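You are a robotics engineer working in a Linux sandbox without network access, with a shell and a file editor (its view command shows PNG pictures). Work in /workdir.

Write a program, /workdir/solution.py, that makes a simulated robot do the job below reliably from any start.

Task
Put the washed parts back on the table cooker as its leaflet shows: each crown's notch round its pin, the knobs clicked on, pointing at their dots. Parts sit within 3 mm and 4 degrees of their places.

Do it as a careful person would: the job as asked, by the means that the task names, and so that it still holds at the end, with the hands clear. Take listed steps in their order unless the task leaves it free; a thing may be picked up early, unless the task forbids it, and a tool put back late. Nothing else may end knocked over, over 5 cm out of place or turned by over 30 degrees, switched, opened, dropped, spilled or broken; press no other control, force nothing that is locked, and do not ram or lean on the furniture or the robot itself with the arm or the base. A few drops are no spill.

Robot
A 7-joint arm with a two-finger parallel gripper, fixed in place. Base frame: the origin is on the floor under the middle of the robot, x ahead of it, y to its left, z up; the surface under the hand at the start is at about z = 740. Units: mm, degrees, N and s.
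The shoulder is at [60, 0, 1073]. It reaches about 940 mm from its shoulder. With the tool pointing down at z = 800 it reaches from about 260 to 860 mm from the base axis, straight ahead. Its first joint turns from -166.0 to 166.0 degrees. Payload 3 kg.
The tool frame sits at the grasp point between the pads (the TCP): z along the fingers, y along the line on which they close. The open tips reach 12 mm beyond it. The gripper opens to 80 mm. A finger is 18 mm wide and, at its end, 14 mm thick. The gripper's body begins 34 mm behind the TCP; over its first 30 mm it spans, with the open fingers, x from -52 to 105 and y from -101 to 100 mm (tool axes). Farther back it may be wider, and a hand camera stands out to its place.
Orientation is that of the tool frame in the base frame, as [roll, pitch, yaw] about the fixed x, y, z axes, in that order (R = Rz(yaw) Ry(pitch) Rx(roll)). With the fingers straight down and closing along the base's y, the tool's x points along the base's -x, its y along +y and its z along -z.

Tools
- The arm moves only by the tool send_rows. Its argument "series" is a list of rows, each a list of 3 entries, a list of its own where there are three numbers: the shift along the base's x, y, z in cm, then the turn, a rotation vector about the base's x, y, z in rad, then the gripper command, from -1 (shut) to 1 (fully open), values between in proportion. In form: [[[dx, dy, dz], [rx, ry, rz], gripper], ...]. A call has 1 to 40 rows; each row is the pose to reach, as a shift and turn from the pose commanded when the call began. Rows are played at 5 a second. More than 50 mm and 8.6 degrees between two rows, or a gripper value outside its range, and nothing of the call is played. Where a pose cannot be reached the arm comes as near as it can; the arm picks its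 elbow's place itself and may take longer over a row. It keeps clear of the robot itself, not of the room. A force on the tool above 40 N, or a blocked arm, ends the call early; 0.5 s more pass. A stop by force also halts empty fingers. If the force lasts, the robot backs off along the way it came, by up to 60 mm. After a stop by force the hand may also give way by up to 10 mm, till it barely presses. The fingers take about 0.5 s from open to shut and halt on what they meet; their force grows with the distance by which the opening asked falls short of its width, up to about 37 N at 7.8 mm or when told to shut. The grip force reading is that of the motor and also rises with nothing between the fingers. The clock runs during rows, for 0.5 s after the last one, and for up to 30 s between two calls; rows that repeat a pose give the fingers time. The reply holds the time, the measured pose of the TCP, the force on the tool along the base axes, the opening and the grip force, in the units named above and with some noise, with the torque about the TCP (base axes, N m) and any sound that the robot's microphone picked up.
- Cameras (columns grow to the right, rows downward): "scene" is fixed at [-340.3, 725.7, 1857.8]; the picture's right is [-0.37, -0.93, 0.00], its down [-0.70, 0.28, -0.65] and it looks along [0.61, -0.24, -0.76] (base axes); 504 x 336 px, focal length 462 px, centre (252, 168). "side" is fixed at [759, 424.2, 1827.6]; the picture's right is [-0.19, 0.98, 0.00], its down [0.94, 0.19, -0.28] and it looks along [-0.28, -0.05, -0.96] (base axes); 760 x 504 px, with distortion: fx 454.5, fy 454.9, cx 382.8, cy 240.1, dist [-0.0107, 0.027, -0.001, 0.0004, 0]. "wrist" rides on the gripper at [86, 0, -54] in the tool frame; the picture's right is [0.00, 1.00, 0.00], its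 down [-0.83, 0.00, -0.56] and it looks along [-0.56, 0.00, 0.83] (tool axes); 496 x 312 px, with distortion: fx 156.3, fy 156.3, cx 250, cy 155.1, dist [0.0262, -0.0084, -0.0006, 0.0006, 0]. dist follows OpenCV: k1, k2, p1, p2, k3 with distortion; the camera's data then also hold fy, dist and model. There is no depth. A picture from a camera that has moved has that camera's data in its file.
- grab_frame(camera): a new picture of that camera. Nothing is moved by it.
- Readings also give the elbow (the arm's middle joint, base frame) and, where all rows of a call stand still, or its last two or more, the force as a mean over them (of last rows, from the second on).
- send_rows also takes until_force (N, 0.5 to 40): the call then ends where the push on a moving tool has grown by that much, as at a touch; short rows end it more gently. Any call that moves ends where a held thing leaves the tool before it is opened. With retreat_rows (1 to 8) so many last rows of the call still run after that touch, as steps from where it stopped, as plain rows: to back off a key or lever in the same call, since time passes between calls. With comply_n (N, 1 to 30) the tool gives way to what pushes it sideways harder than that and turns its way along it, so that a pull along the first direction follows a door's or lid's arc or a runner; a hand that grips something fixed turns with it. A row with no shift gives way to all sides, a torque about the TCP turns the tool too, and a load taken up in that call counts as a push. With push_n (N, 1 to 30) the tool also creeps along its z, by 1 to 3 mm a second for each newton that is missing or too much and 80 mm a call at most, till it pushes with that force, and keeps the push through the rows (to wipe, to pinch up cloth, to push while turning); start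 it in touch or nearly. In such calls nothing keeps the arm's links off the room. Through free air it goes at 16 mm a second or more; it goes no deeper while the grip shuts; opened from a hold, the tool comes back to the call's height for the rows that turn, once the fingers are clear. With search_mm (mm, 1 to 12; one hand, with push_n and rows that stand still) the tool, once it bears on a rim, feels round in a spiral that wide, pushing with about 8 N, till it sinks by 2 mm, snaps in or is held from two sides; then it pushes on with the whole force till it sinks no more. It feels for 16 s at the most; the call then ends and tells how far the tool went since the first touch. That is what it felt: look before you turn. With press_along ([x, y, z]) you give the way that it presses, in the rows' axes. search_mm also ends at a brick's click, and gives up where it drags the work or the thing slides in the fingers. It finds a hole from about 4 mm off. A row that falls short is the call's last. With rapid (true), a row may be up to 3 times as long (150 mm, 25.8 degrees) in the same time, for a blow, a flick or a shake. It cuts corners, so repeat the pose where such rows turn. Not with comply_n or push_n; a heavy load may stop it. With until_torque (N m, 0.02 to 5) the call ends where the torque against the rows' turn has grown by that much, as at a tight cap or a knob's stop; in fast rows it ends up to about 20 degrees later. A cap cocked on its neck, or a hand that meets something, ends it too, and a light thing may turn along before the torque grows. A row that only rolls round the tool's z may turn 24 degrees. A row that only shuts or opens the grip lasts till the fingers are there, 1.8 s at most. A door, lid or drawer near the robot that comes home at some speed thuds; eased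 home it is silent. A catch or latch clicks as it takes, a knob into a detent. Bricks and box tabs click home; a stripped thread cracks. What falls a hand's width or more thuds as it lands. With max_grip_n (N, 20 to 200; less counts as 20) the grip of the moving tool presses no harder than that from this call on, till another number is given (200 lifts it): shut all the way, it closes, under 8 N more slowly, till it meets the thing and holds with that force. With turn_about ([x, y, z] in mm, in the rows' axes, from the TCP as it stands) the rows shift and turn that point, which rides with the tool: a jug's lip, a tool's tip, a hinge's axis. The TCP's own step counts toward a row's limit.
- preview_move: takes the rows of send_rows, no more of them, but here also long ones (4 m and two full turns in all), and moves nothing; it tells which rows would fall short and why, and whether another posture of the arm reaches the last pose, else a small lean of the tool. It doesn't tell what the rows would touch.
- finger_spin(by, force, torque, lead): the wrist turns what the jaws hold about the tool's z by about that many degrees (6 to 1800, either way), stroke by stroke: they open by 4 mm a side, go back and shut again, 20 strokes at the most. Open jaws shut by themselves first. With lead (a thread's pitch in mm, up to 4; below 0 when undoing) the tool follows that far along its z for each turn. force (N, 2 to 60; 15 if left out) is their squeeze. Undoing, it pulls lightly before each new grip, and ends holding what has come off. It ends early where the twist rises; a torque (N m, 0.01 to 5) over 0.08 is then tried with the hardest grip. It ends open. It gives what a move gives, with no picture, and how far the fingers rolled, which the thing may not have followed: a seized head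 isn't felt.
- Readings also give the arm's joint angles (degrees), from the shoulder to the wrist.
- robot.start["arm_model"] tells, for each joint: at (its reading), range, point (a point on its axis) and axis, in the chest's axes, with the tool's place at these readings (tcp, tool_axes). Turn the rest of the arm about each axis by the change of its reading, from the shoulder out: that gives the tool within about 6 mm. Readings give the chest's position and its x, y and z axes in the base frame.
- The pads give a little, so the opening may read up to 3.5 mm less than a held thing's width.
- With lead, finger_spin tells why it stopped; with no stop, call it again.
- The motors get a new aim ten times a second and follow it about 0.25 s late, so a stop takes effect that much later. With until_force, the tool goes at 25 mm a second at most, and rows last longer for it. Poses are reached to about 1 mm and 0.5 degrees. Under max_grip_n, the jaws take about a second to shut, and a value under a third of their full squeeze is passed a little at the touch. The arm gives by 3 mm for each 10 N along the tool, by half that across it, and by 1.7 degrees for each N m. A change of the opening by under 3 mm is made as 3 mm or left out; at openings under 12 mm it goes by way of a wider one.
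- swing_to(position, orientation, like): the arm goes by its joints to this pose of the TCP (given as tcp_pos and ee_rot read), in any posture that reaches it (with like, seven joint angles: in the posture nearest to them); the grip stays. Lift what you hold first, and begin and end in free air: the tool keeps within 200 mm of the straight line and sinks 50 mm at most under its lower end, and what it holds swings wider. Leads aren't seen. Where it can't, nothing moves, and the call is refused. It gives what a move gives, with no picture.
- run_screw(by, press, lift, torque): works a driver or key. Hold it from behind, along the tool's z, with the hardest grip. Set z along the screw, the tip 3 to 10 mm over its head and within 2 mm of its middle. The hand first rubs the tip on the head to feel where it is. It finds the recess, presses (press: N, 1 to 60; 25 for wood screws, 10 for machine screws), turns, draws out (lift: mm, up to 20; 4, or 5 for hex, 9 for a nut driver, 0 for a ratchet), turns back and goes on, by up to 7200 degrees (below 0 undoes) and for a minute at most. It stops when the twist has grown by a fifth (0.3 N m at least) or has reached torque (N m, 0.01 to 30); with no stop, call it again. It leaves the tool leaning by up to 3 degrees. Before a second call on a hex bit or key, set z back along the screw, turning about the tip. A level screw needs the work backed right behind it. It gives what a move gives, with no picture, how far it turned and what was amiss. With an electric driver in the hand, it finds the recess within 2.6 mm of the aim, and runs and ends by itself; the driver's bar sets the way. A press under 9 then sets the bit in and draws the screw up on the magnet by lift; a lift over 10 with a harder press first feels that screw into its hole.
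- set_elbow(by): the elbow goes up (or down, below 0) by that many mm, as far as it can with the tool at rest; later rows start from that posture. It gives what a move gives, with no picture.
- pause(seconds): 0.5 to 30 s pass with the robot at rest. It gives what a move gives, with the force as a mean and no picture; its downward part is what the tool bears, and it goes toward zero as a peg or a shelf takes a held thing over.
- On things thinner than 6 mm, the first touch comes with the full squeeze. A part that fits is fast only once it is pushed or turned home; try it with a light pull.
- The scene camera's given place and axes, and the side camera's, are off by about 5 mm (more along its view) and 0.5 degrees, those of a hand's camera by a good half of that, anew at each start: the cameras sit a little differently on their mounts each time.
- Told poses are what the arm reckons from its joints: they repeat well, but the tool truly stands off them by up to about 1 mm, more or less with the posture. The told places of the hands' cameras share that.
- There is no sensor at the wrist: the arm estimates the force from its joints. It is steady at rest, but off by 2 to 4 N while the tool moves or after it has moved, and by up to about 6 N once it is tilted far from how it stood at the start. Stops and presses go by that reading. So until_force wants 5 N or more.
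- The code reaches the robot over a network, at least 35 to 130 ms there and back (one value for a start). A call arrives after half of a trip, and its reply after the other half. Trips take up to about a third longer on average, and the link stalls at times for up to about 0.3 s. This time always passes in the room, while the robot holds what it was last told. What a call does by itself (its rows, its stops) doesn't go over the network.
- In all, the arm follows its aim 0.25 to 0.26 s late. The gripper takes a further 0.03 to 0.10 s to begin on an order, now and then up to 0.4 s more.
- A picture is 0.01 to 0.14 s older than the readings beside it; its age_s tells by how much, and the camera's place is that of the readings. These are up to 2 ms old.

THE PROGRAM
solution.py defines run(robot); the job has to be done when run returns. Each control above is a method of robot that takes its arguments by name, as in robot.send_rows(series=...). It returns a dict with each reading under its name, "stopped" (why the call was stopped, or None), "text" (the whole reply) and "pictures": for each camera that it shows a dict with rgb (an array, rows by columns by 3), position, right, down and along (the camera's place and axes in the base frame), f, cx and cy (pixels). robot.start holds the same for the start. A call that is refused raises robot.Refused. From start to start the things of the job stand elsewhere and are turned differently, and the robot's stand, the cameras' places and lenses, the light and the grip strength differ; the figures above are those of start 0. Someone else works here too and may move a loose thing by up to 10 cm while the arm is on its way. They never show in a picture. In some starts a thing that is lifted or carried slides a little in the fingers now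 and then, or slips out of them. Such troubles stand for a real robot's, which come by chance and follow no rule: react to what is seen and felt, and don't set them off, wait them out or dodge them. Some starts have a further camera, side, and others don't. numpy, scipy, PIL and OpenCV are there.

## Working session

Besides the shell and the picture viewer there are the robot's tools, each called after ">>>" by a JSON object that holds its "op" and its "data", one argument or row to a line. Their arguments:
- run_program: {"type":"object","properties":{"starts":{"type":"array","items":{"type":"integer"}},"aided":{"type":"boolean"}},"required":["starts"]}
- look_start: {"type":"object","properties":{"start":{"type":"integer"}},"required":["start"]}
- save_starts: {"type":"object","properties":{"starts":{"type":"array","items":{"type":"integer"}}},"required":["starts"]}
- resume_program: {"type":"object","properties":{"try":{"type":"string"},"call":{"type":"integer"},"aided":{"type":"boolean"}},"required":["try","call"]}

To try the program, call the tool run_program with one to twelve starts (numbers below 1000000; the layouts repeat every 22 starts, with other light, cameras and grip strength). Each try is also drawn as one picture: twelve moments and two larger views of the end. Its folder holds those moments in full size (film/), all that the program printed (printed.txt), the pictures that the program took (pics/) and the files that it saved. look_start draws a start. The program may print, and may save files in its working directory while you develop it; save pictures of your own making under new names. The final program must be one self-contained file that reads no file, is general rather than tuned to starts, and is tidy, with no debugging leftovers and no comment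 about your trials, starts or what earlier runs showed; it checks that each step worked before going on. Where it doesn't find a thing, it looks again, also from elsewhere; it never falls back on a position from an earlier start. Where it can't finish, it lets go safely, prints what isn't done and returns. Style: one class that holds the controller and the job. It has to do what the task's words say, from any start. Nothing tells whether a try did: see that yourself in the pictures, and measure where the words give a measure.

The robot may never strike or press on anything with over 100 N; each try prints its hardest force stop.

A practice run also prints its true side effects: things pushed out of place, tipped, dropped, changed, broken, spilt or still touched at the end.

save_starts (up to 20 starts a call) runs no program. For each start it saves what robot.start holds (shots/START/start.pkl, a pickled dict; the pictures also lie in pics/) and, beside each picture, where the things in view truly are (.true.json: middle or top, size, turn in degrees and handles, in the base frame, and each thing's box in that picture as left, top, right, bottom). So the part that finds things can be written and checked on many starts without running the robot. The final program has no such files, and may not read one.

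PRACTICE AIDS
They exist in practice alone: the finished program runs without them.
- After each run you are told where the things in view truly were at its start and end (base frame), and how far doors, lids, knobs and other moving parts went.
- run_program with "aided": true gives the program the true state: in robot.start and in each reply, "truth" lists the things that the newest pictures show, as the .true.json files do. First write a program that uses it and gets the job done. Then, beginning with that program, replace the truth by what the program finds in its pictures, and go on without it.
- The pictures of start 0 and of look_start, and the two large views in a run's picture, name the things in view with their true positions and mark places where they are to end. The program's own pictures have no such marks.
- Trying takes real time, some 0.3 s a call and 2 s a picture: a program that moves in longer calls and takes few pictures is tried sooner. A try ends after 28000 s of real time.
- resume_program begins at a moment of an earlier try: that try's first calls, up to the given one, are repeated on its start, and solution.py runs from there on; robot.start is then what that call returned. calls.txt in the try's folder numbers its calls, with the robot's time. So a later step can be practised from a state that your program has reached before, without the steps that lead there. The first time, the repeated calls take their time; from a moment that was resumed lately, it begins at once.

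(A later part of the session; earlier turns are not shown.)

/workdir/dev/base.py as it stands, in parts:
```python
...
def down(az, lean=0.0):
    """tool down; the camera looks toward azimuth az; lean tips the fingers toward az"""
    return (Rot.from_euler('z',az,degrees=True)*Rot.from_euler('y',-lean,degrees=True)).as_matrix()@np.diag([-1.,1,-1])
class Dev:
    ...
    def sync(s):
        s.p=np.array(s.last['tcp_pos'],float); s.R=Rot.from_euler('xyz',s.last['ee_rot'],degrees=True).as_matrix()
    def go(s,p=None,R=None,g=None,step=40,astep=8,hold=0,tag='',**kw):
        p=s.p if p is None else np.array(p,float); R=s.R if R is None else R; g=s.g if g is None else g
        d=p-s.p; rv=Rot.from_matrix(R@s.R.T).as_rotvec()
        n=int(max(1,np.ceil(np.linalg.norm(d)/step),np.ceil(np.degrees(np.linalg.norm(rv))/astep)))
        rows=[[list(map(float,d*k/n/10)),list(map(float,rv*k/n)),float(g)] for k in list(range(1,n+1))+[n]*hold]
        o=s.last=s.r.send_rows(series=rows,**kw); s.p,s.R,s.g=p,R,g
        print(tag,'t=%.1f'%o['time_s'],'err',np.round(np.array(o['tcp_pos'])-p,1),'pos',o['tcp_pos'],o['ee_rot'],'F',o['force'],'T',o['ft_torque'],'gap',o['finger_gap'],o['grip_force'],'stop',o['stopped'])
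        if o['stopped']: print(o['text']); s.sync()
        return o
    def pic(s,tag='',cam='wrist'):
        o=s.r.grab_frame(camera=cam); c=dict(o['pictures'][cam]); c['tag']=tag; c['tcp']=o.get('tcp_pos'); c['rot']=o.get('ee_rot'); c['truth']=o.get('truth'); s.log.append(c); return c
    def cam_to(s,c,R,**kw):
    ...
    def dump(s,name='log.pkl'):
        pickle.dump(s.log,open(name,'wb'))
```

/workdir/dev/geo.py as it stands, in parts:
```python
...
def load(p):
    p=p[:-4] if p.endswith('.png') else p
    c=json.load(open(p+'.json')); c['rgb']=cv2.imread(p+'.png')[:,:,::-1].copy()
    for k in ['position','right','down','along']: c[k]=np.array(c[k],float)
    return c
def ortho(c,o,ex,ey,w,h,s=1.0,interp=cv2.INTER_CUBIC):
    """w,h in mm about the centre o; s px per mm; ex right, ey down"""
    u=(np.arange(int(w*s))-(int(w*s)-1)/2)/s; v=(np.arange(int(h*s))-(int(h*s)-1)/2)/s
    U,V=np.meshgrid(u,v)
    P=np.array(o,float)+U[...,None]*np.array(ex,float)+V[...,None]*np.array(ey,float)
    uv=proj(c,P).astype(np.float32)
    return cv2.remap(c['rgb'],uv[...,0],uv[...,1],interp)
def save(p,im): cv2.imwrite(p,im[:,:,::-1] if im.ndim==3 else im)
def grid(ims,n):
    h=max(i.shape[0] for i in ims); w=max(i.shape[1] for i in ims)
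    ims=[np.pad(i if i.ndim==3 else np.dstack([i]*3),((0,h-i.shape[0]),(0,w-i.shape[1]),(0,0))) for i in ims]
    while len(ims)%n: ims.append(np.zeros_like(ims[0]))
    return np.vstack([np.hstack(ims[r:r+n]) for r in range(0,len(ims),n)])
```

>>> {"op": "run_program", "data": {
  "starts": [21]
}}

```text
start 21: the program ran to its end; ended at 83 s after 96 calls; force stops 0; side effects: none; picture: runs/005_start21/film.png
truly, at the start (base frame, mm): large burner crown middle [191.0, 497.0, 752.0], turned -24.0 degrees; large burner cap middle [332.0, 156.0, 745.0], turned 138.0 degrees; pan support middle [355.0, 728.0, 762.0], turned 132.0 degrees; small burner crown middle [293.0, 242.0, 752.0], turned -17.0 degrees; small burner cap middle [90.0, 397.0, 745.0], turned 138.0 degrees; pan support middle [790.0, 266.0, 762.0], turned 62.0 degrees; coffee pot ring middle [565.0, 86.0, 746.0], turned 81.0 degrees; cooker knob middle [210.0, 318.0, 752.0], turned 170.0 degrees; cooker knob middle [428.0, 70.0, 752.0], turned 139.0 degrees; glass peg middle [26.0, 627.0, 801.0], turned 135.0 degrees; glass peg middle [58.0, 659.0, 801.0], turned 135.0 degrees; table cooker middle [436.0, 372.0, 780.0], turned -45.0 degrees; glass peg middle [90.0, 691.0, 801.0], turned 135.0 degrees; drain stopper middle [-41.0, 567.0, 752.0], turned 135.0 degrees; divider middle [121.0, 722.0, 800.0], turned -45.0 degrees; peg block middle [90.0, 691.0, 753.0], turned -45.0 degrees
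truly, at the end (base frame, mm): large burner crown middle [191.0, 497.0, 752.0], turned -24.0 degrees; large burner cap middle [332.0, 156.0, 745.0], turned 138.0 degrees; pan support middle [355.0, 728.0, 762.0], turned 132.0 degrees; small burner crown middle [293.0, 242.0, 752.0], turned -17.0 degrees; small burner cap middle [90.0, 397.0, 745.0], turned 138.0 degrees; pan support middle [790.0, 266.0, 762.0], turned 62.0 degrees; coffee pot ring middle [565.0, 86.0, 746.0], turned 81.0 degrees; cooker knob middle [210.0, 318.0, 752.0], turned 170.0 degrees; cooker knob middle [428.0, 70.0, 752.0], turned 139.0 degrees; red scrap tray middle [846.0, -94.0, 752.0], turned -45.0 degrees; table cooker middle [436.0, 372.0, 780.0], turned -45.0 degrees; scaled cartridge middle [969.0, -28.0, 776.0], turned -45.0 degrees; cooker leaflet middle [629.0, 559.0, 873.0], turned -49.0 degrees; knurled ring nut middle [1020.0, -105.0, 747.0], turned 135.0 degrees
] pos [200.3, 307.4, 835.6] [179.9, 0.0, -135.2] F [-0.4, 1.0, -0.6] T [-0.22, 0.06, 0.11] gap 80.0 0.0 stop None
 t=59.1 err [ 0.5 -0.2 -0.3] pos [347.2, 295.5, 835.7] [-180.0, -0.1, -135.3] F [-0.9, 0.4, -1.4] T [-0.22, -0.04, 0.03] gap 80.0 0.1 stop None
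 t=60.4 err [-0.  -0.  -0.1] pos [283.1, 232.1, 835.9] [180.0, 0.2, -135.3] F [0.4, -0.5, 0.1] T [-0.2, -0.02, 0.11] gap 80.0 0.0 stop None
 t=61.7 err [0.7 0.1 0.3] pos [283.8, 232.2, 786.3] [-180.0, 0.0, -135.3] F [0.3, -0.6, 1.9] T [0.11, -0.01, 0.04] gap 80.0 0.1 stop None
 t=63.0 err [-0.1  0.2  0. ] pos [283.0, 232.3, 836.0] [179.9, 0.0, -135.2] F [0.3, 0.6, 1.5] T [-0.2, 0.18, 0.05] gap 80.0 0.1 stop None
 t=64.4 err [0.4 0.2 0. ] pos [386.1, 209.9, 836.0] [-180.0, -0.1, -135.3] F [-1.4, 1.3, 1.7] T [-0.07, -0.11, 0.03] gap 80.0 0.1 stop None
 t=65.7 err [ 0.2 -0.2 -0.7] pos [322.3, 145.9, 835.3] [180.0, 0.2, -135.3] F [0.5, 0.4, 0.5] T [-0.07, 0.08, 0.2] gap 80.0 0.0 stop None
 t=66.6 err [ 0.6 -0.2 -0.3] pos [322.7, 145.9, 835.7] [-179.9, 0.0, -135.3] F [0.4, 0.2, 0.3] T [0.01, 0.08, 0.24] gap 80.0 0.1 stop None
 t=68.4 err [ 0.2 -0.4 -0.6] pos [481.9, 123.3, 835.4] [180.0, -0.1, -135.3] F [-1.8, 0.3, 1.7] T [-0.13, -0.22, 0.16] gap 80.0 0.0 stop None
 t=69.7 err [-0.4 -0.5  0. ] pos [417.7, 59.6, 836.0] [-180.0, 0.2, -135.2] F [0.6, 1.6, -0.1] T [-0.07, 0.01, 0.17] gap 80.0 0.0 stop None
 t=70.9 err [ 0.3 -0.   0.2] pos [418.4, 60.1, 786.2] [180.0, 0.0, -135.2] F [-0.3, 0.1, -0.1] T [-0.11, -0.07, 0.07] gap 80.0 0.1 stop None
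 t=72.0 err [-0.2  0.6 -0.4] pos [417.9, 60.7, 835.6] [180.0, 0.0, -135.3] F [-0.2, 1.1, -1.5] T [-0.16, 0.07, 0.12] gap 80.0 0.1 stop None
 t=74.0 err [ 0.5  0.1 -0.3] pos [619.2, 139.8, 835.7] [180.0, -0.1, -135.3] F [-0.6, -0.4, 0.1] T [-0.04, 0.0, 0.18] gap 80.0 0.1 stop None
 t=75.3 err [-0.4 -0.2 -0.2] pos [554.7, 75.9, 835.8] [-179.9, 0.2, -135.2] F [0.2, -0.4, 0.1] T [0.07, 0.12, 0.01] gap 80.0 0.0 stop None
 t=76.5 err [ 0.2 -0.1 -0.2] pos [555.3, 76.0, 785.8] [180.0, 0.0, -135.3] F [0.6, 0.0, 2.0] T [-0.18, 0.1, 0.18] gap 80.0 0.1 stop None
 t=77.6 err [ 0.1 -0.2 -0.2] pos [555.2, 75.9, 835.8] [180.0, 0.0, -135.2] F [-0.4, -0.8, -0.6] T [-0.06, 0.03, 0.16] gap 80.0 0.0 stop None
 t=80.7 err [-32.7 -25.9   0.3] pos [811.0, 293.8, 836.3] [179.9, 0.1, -134.9] F [0.3, -1.0, 1.5] T [-0.05, 0.13, 0.11] gap 80.0 0.1 stop None
 t=82.9 err [-33.3 -26.7  -0.3] pos [732.7, 215.3, 815.7] [-180.0, 0.0, -135.1] F [-0.5, 1.3, 0.2] T [-0.23, -0.04, 0.14] gap 80.0 0.0 stop None
```

```bash
cd /workdir/dev; python3 -c "
from geo import *
L=pickle.load(open('../runs/005_start21/log.pkl','rb'))
n=np.array([-.654,-.568,.5]); up=np.array([.377,.328,.866]); rt=np.array([.656,-.755,0]);A=np.array([673,401,803.])
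def sr(tag,o,w,h,s):
    ims=[ortho(c,o,rt,-up,w,h,s).astype(np.float32) for c in L if c['tag']==tag]
    ref=ims[0];acc=ref.copy()
    for im in ims[1:]:
        M=np.eye(2,3,dtype=np.float32)
        _,M=cv2.findTransformECC(ref.mean(2),im.mean(2),M,cv2.MOTION_AFFINE,(3,200,1e-6),None,15)
        acc+=cv2.warpAffine(im,M,ref.shape[1::-1],flags=cv2.INTER_CUBIC|cv2.WARP_INVERSE_MAP,borderMode=cv2.BORDER_REPLICATE)
    acc/=len(ims)
    acc=acc+1.0*(acc-cv2.GaussianBlur(acc,(0,0),s*.5))
    return (np.clip(acc/np.percentile(acc,98),0,1)**.7*255).astype(np.uint8)
a=sr('leaf0',A,100,70,14)
save('../v/a.png',a)
save('../v/b.png',grid([sr('leaf%d'%k,A-100*k*rt+10*up,110,110,6) for k in (3,2,1)]+[sr('leaftop%d'%k,A+(k-2)*100*rt+130*up,110,110,6) for k in range(3)],3))
"

```

```text
(no output)
```

View /workdir/v/a.png

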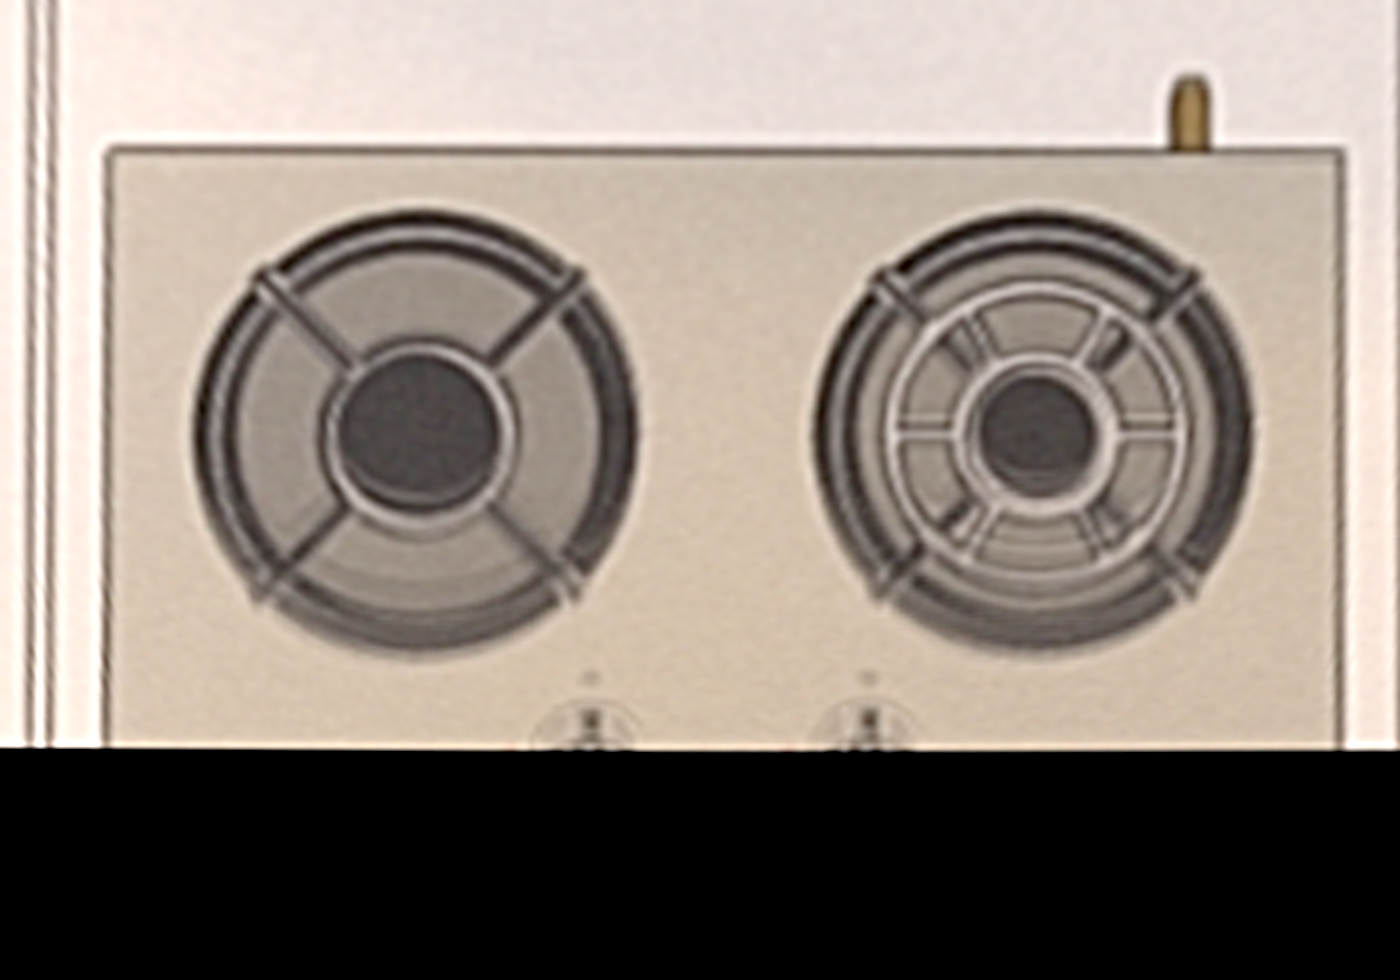

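View /workdir/v/b.png

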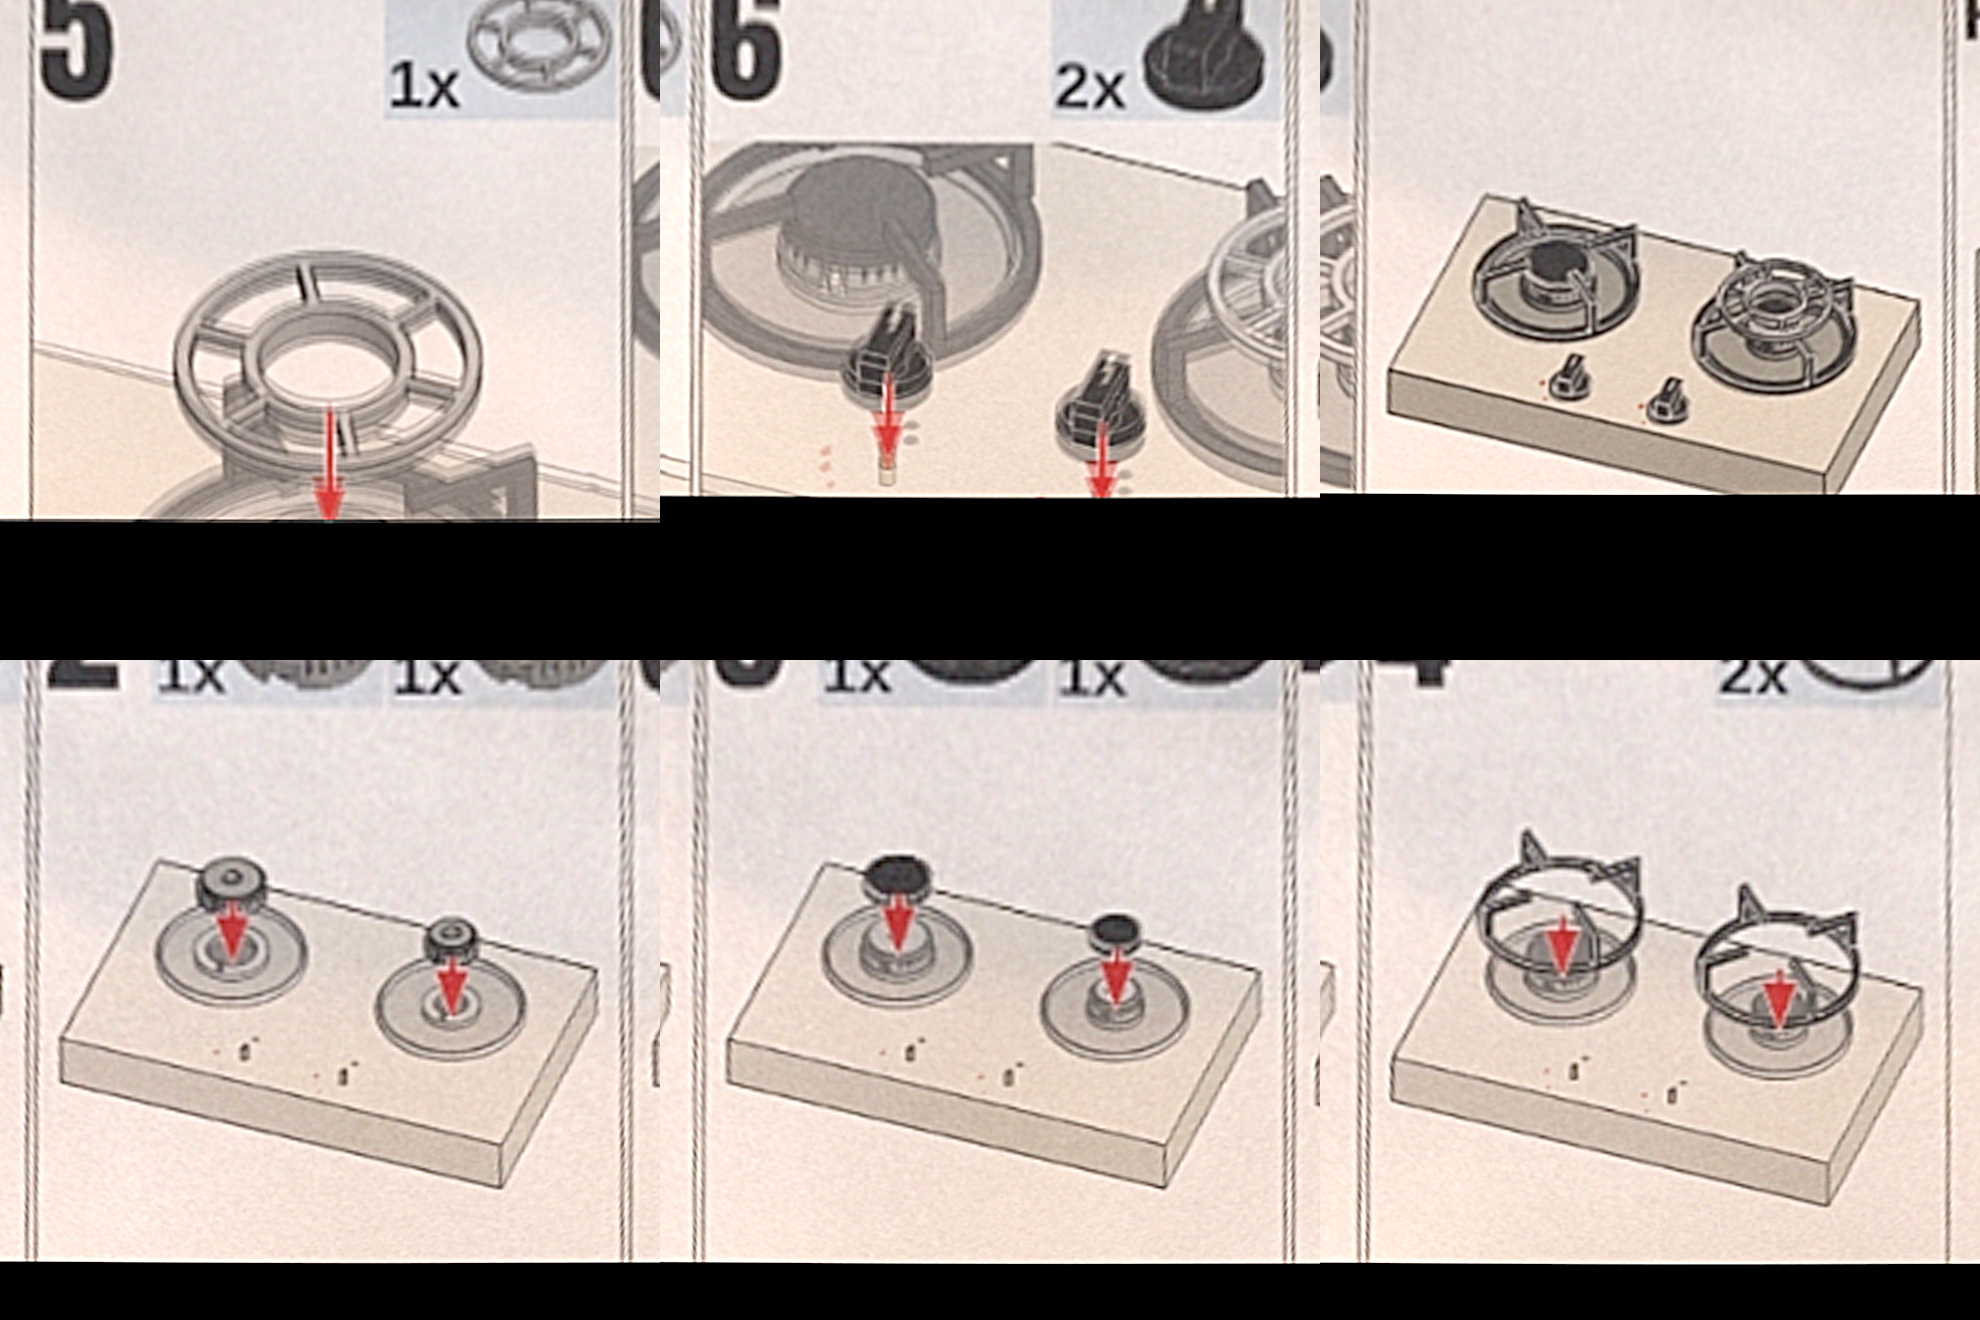

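```bash
cd /workdir/dev; cat >> geo.py <<'EOF'
def virt(c,P,size=90,n=450,up=(0,0,1)):
    """a virtual view centred on P, size mm across"""
    a=np.array(P,float)-c['position'];a/=np.linalg.norm(a)
    if abs(a[2])>.97: up=(.7071,.7071,0)
    r=np.cross(a,up);r/=np.linalg.norm(r);d=np.cross(a,r)
    return ortho(c,P,r,d,size,size,n/size)
def gam(im,g=.7,p=99.5): return (np.clip(im/np.percentile(im,p),0,1)**g*255).astype(np.uint8)
EOF
python3 -c "
from geo import *
L={c['tag']:c for c in pickle.load(open('../runs/005_start21/log.pkl','rb'))}
C=np.array([436,372,0.]);ex=np.array([.7071,-.7071,0]);ey=np.array([.7071,.7071,0]);ez=np.array([0,0,1.])
W=lambda x,y,z:C+x*ex+y*ey+z*ez
a=[];b=[]
for nm,x,y,s in [('wellS',102,10,130),('wellL',-102,10,130),('spL',-45,-105,70),('spR',45,-105,70)]:
    a.append(gam(virt(L[nm],W(x,y,805),s,480),1));b.append(gam(virt(L[nm+'_obl'],W(x,y,805),s,480),1))
save('../v/a.png',grid(a+b,4))
a=[];b=[]
for nm,x,y,s in [('crownL',191,497,80),('crownS',293,242,60),('knob',210,318,50),('knob2',428,70,50),('capS',90,397,60),('capL',332,156,80),('ring',565,86,120),('sup',790,266,190)]:
    a.append(gam(virt(L[nm],(x,y,752),s,480)));b.append(gam(virt(L[nm+'_obl'],(x,y,752),s,480)))
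save('../v/b.png',grid(a[:4]+b[:4]+a[4:]+b[4:],4))
"

```

```text
(no output)
```

View /workdir/v/a.png

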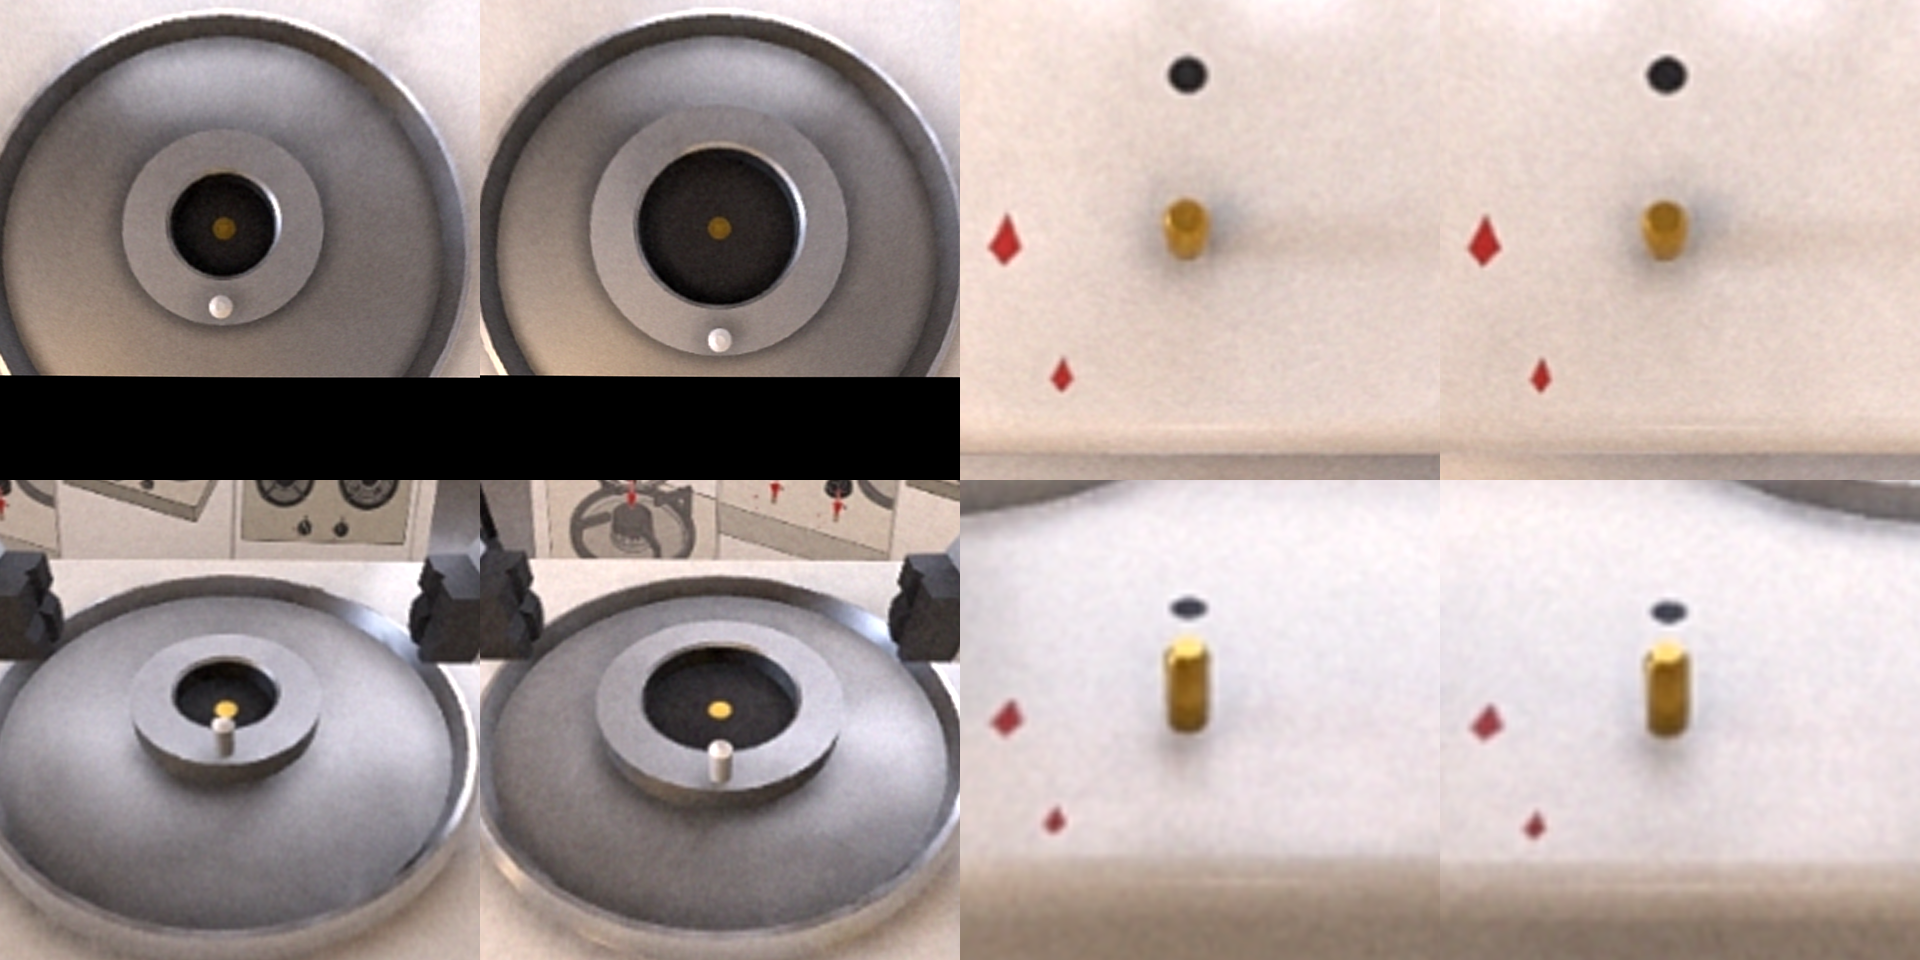

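View /workdir/v/b.png

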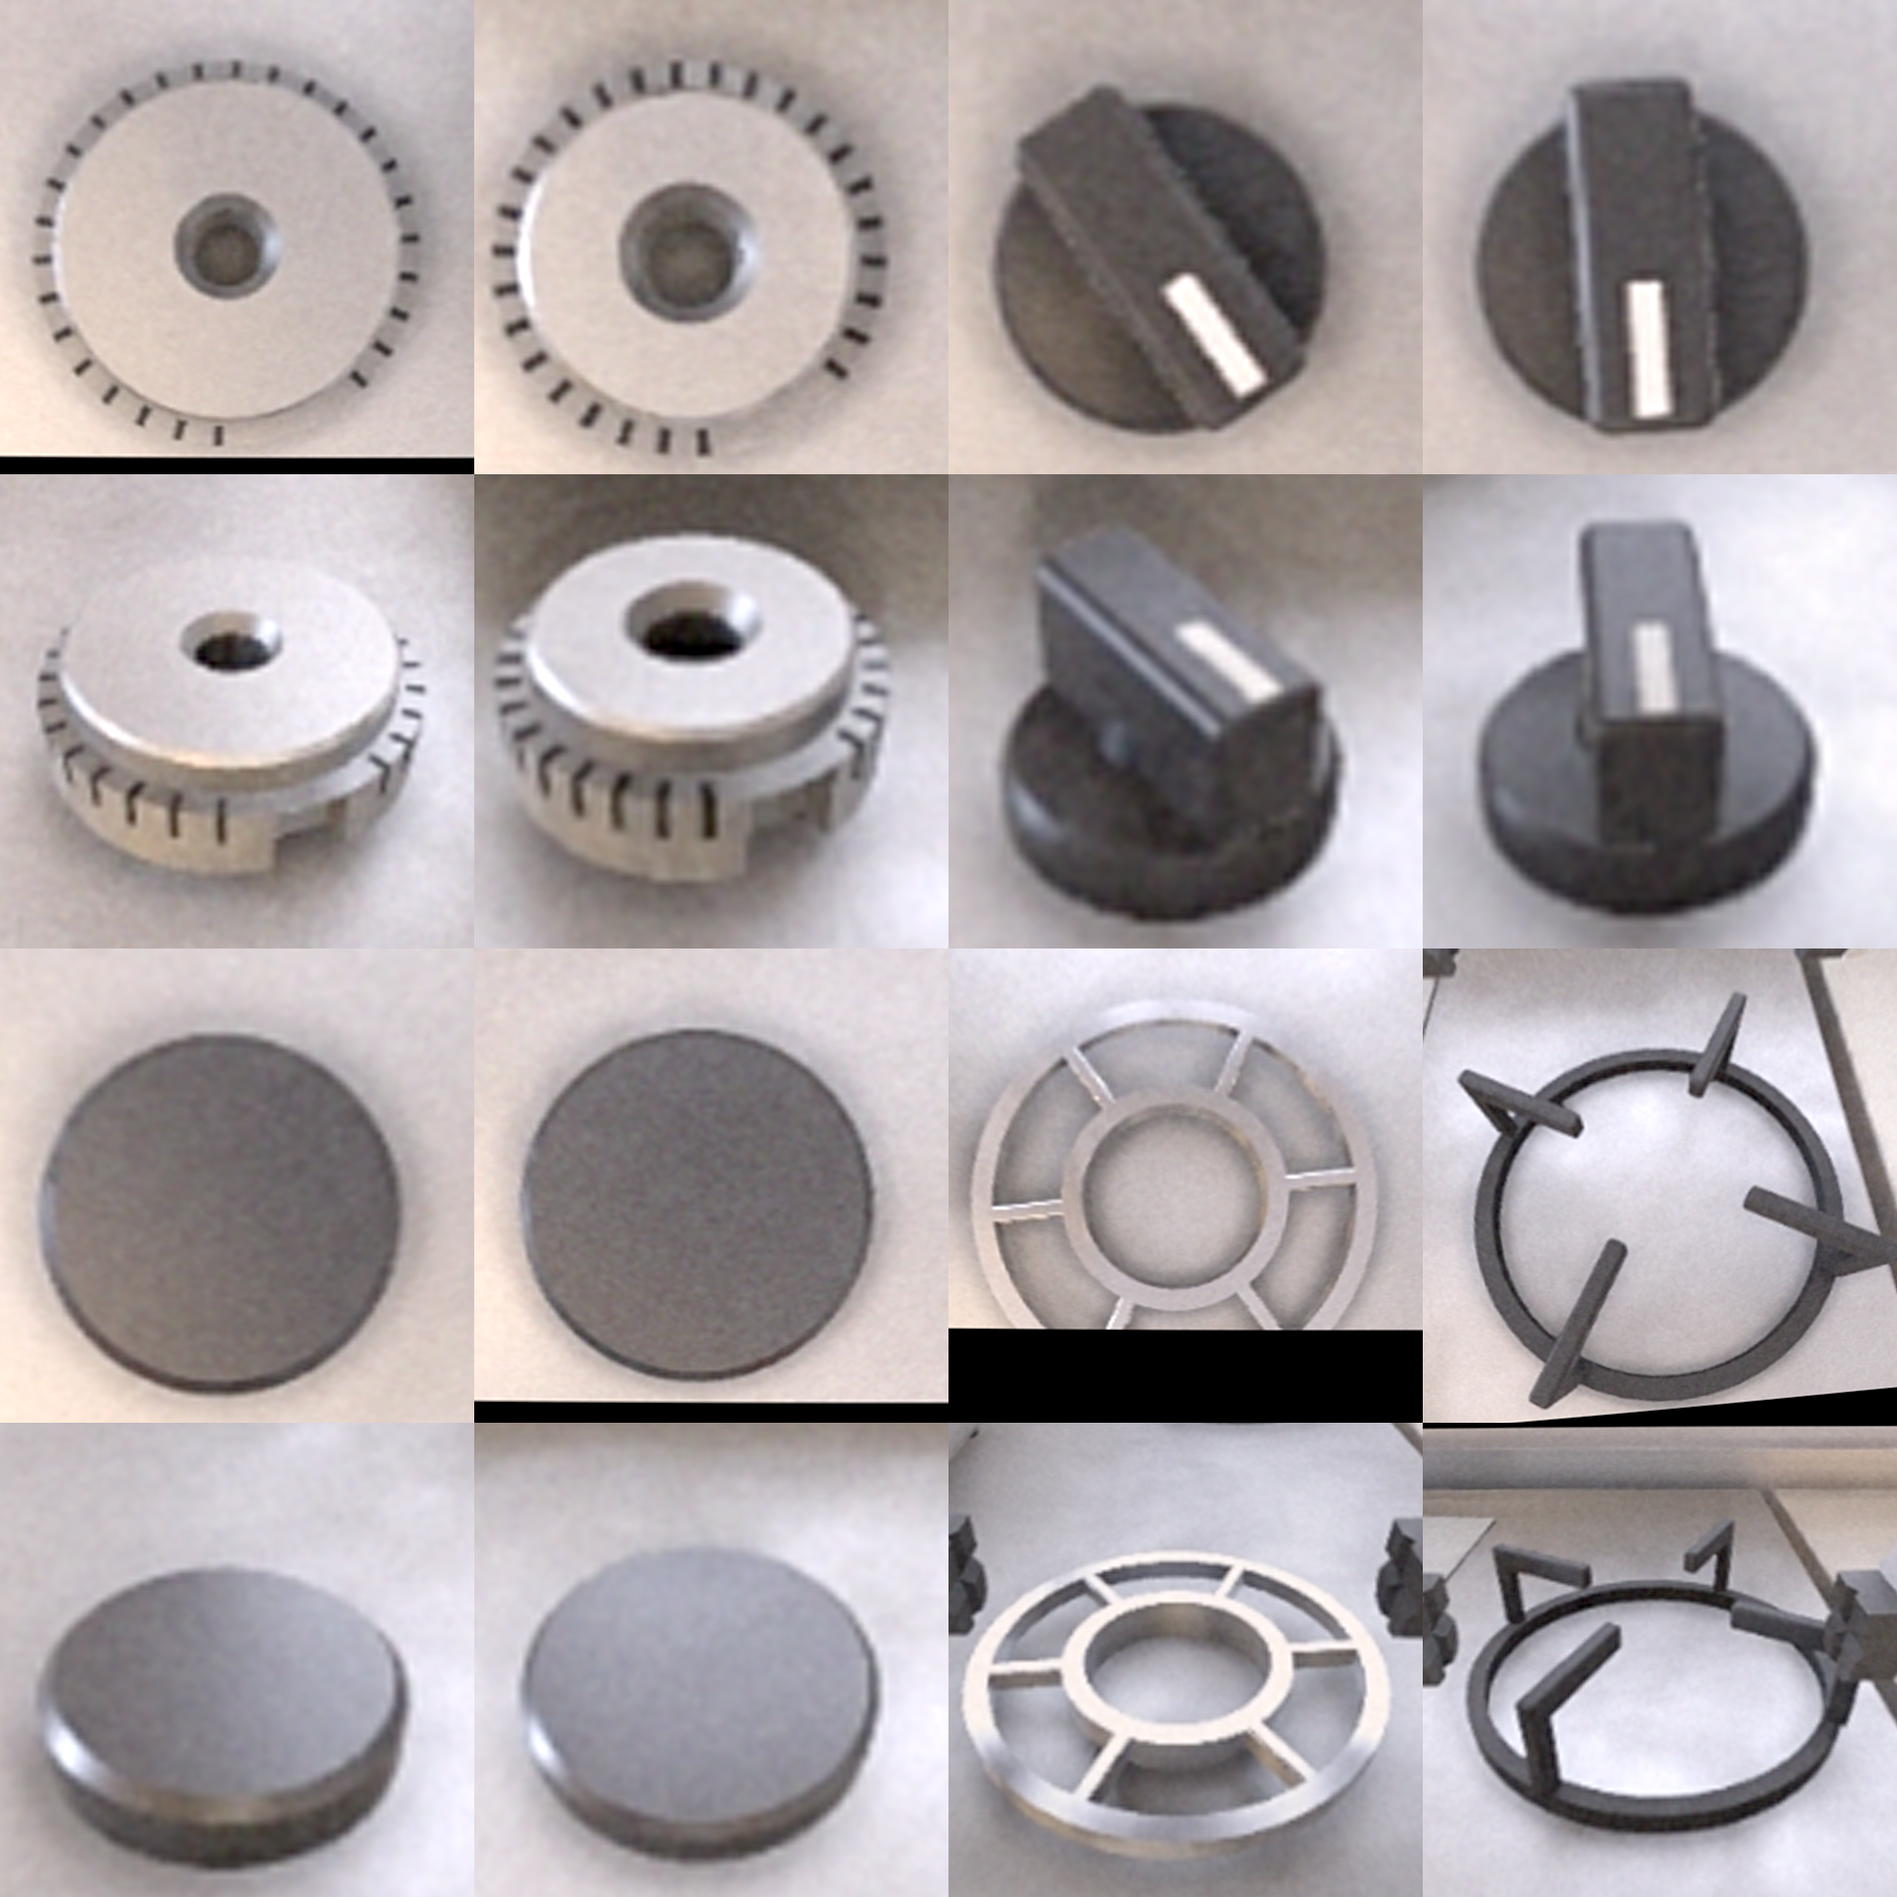

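```bash
cd /workdir; python3 - <<'EOF'
import re
s=open('dev/base.py').read()
s=s.replace("print(tag,'t=%.1f'","if tag: print(tag,'t=%.1f'")
s=s.replace("s.p,s.R,s.g=p,R,g\n","s.p,s.R,s.g=p,R,g\n        if np.linalg.norm(np.array(o['tcp_pos'])-p)>6 and not kw: print('short',p,o['tcp_pos']); s.sync()\n")
s=s.replace("c['truth']=","c['gap']=o.get('finger_gap'); c['q']=o.get('joint angles'); c['truth']=")
open('dev/base.py','w').write(s)
EOF
cat > dev/e1.py <<'EOF'
def run(robot):
    d=Dev(robot)
    C=np.array([436,372,0.]);ex=np.array([.7071,-.7071,0]);ey=np.array([.7071,.7071,0]);ez=np.array([0,0,1.])
    W=lambda x,y,z:C+x*ex+y*ey+z*ez
    u=lambda a:np.array([np.cos(np.radians(a)),np.sin(np.radians(a)),0])
    d.go(W(0,-50,950),down(45))
    for az,lean,z in [(45,0,900),(45,20,900),(45,-20,900),(0,0,880),(-45,0,870),(-45,20,900),(0,-20,900),(90,0,880),(135,0,870),(135,-20,900),(180,0,900),(220,0,860),(135,20,900),(45,0,845),(45,0,970)]:
        d.go(W(0,-60,z)+20*u(az),down(az,lean),hold=1); d.pic('cal')
    for g in (0.5,0,-0.5,-1,1):
        d.go(W(0,-10,845),down(45),g=g,hold=3); d.pic('fing')
    for nm,x,y in [('wellS',102,3),('wellL',-102,3),('sp',45,-115)]:
        for az in (-45,45,135) + ((215,) if nm=='sp' else ()):
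            d.go(W(x,y,838)+5*u(az),down(az),hold=1); d.pic(nm)
        d.go(None,down(90))
    d.go(d.p+[0,0,30])
    for nm,x,y,z in [('crownL',191,497,815),('knob',210,318,790),('crownS',293,242,840),('capL',332,156,780),('knob2',428,70,785),('ring',565,86,790)]:
        P=np.array([x,y,0.]); q=np.degrees(np.arctan2(y,x-60))
        d.go(P+[0,0,850],down(q))
        for az in (q-90,q,q+90,q+180):
            d.go(P+[0,0,850],down(az)); d.go(P+[0,0,z if nm in('knob2','ring') or abs(az-q)<1 else 840],hold=1); d.pic(nm); d.go(P+[0,0,850])
        d.go(None,down(q+90))
    P=np.array([790,266,0.]);q=20
    for az,r in ((q-90,40),(q-45,20),(q,10),(q+45,20),(q+90,40),(q+170,100)):
        d.go(P+[0,0,840]-r*u(q)+(10*u(az) if r==40 else 0),down(az),hold=1); d.pic('sup')
    d.dump()
EOF
cat dev/base.py dev/e1.py > solution.py
```

```text
(no output)
```

>>> {"op": "run_program", "data": {
  "starts": [21]
}}

```text
start 21: the program ran to its end; ended at 263 s after 185 calls; force stops 0; side effects: none; picture: runs/006_start21/film.png
truly, at the start (base frame, mm): large burner crown middle [191.0, 497.0, 752.0], turned -24.0 degrees; large burner cap middle [332.0, 156.0, 745.0], turned 138.0 degrees; pan support middle [355.0, 728.0, 762.0], turned 132.0 degrees; small burner crown middle [293.0, 242.0, 752.0], turned -17.0 degrees; small burner cap middle [90.0, 397.0, 745.0], turned 138.0 degrees; pan support middle [790.0, 266.0, 762.0], turned 62.0 degrees; coffee pot ring middle [565.0, 86.0, 746.0], turned 81.0 degrees; cooker knob middle [210.0, 318.0, 752.0], turned 170.0 degrees; cooker knob middle [428.0, 70.0, 752.0], turned 139.0 degrees; glass peg middle [26.0, 627.0, 801.0], turned 135.0 degrees; glass peg middle [58.0, 659.0, 801.0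], turned 135.0 degrees; table cooker middle [436.0, 372.0, 780.0], turned -45.0 degrees; glass peg middle [90.0, 691.0, 801.0], turned 135.0 degrees; drain stopper middle [-41.0, 567.0, 752.0], turned 135.0 degrees; divider middle [121.0, 722.0, 800.0], turned -45.0 degrees; peg block middle [90.0, 691.0, 753.0], turned -45.0 degrees
truly, at the end (base frame, mm): large burner crown middle [191.0, 497.0, 752.0], turned -24.0 degrees; large burner cap middle [332.0, 156.0, 745.0], turned 138.0 degrees; pan support middle [355.0, 728.0, 762.0], turned 132.0 degrees; small burner crown middle [293.0, 242.0, 752.0], turned -17.0 degrees; small burner cap middle [90.0, 397.0, 745.0], turned 138.0 degrees; pan support middle [790.0, 266.0, 762.0], turned 62.0 degrees; coffee pot ring middle [565.0, 86.0, 746.0], turned 81.0 degrees; cooker knob middle [210.0, 318.0, 752.0], turned 170.0 degrees; cooker knob middle [428.0, 70.0, 752.0], turned 139.0 degrees; table cooker middle [436.0, 372.0, 780.0], turned -45.0 degrees; cooker leaflet middle [629.0, 559.0, 873.0], turned -49.0 degrees; red scrap tray middle [846.0, -94.0, 752.0], turned -45.0 degrees; scaled cartridge middle [969.0, -28.0, 776.0], turned -45.0 degrees
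```

```bash
cd /workdir/dev; python3 -c "
from geo import *
L=pickle.load(open('../runs/006_start21/log.pkl','rb'))
print([c['tag'] for c in L])
save('../v/a.png',grid([c['rgb'] for c in L if c['tag'] in('cal','fing')][:20],4))
for c in L[:15]:
    R=Rot.from_euler('xyz',c['rot'],degrees=True).as_matrix()
    print(np.round(R.T@(c['position']-c['tcp']),2),np.round(R.T@c['along'],4),np.round(R.T@c['right'],4),c['age_s'])
import glob
print([pickle.load(open(f,'rb'))['chest position'][2] for f in glob.glob('../shots/*/start.pkl')])
"

```

```text
['cal', 'cal', 'cal', 'cal', 'cal', 'cal', 'cal', 'cal', 'cal', 'cal', 'cal', 'cal', 'cal', 'cal', 'cal', 'fing', 'fing', 'fing', 'fing', 'fing', 'wellS', 'wellS', 'wellS', 'wellL', 'wellL', 'wellL', 'sp', 'sp', 'sp', 'sp', 'crownL', 'crownL', 'crownL', 'crownL', 'knob', 'knob', 'knob', 'knob', 'crownS', 'crownS', 'crownS', 'crownS', 'capL', 'capL', 'capL', 'capL', 'knob2', 'knob2', 'knob2', 'knob2', 'ring', 'ring', 'ring', 'ring', 'sup', 'sup', 'sup', 'sup', 'sup', 'sup']Traceback (most recent call last):
  File "<string>", line 7, in <module>
    R=Rot.from_euler('xyz',c['rot'],degrees=True).as_matrix()
      ~~~~~~~~~~~~~~^^^^^^^^^^^^^^^^^^^^^^^^^^^^^
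  File "scipy/spatial/transform/_rotation.pyx", line 1428, in scipy.spatial.transform._rotation.Rotation.from_euler
  File "scipy/spatial/transform/_rotation.pyx", line 541, in scipy.spatial.transform._rotation._format_angles
ValueError: Expected `angles` to be at most 2-dimensional with width equal to number of axes specified, got () for shape
```

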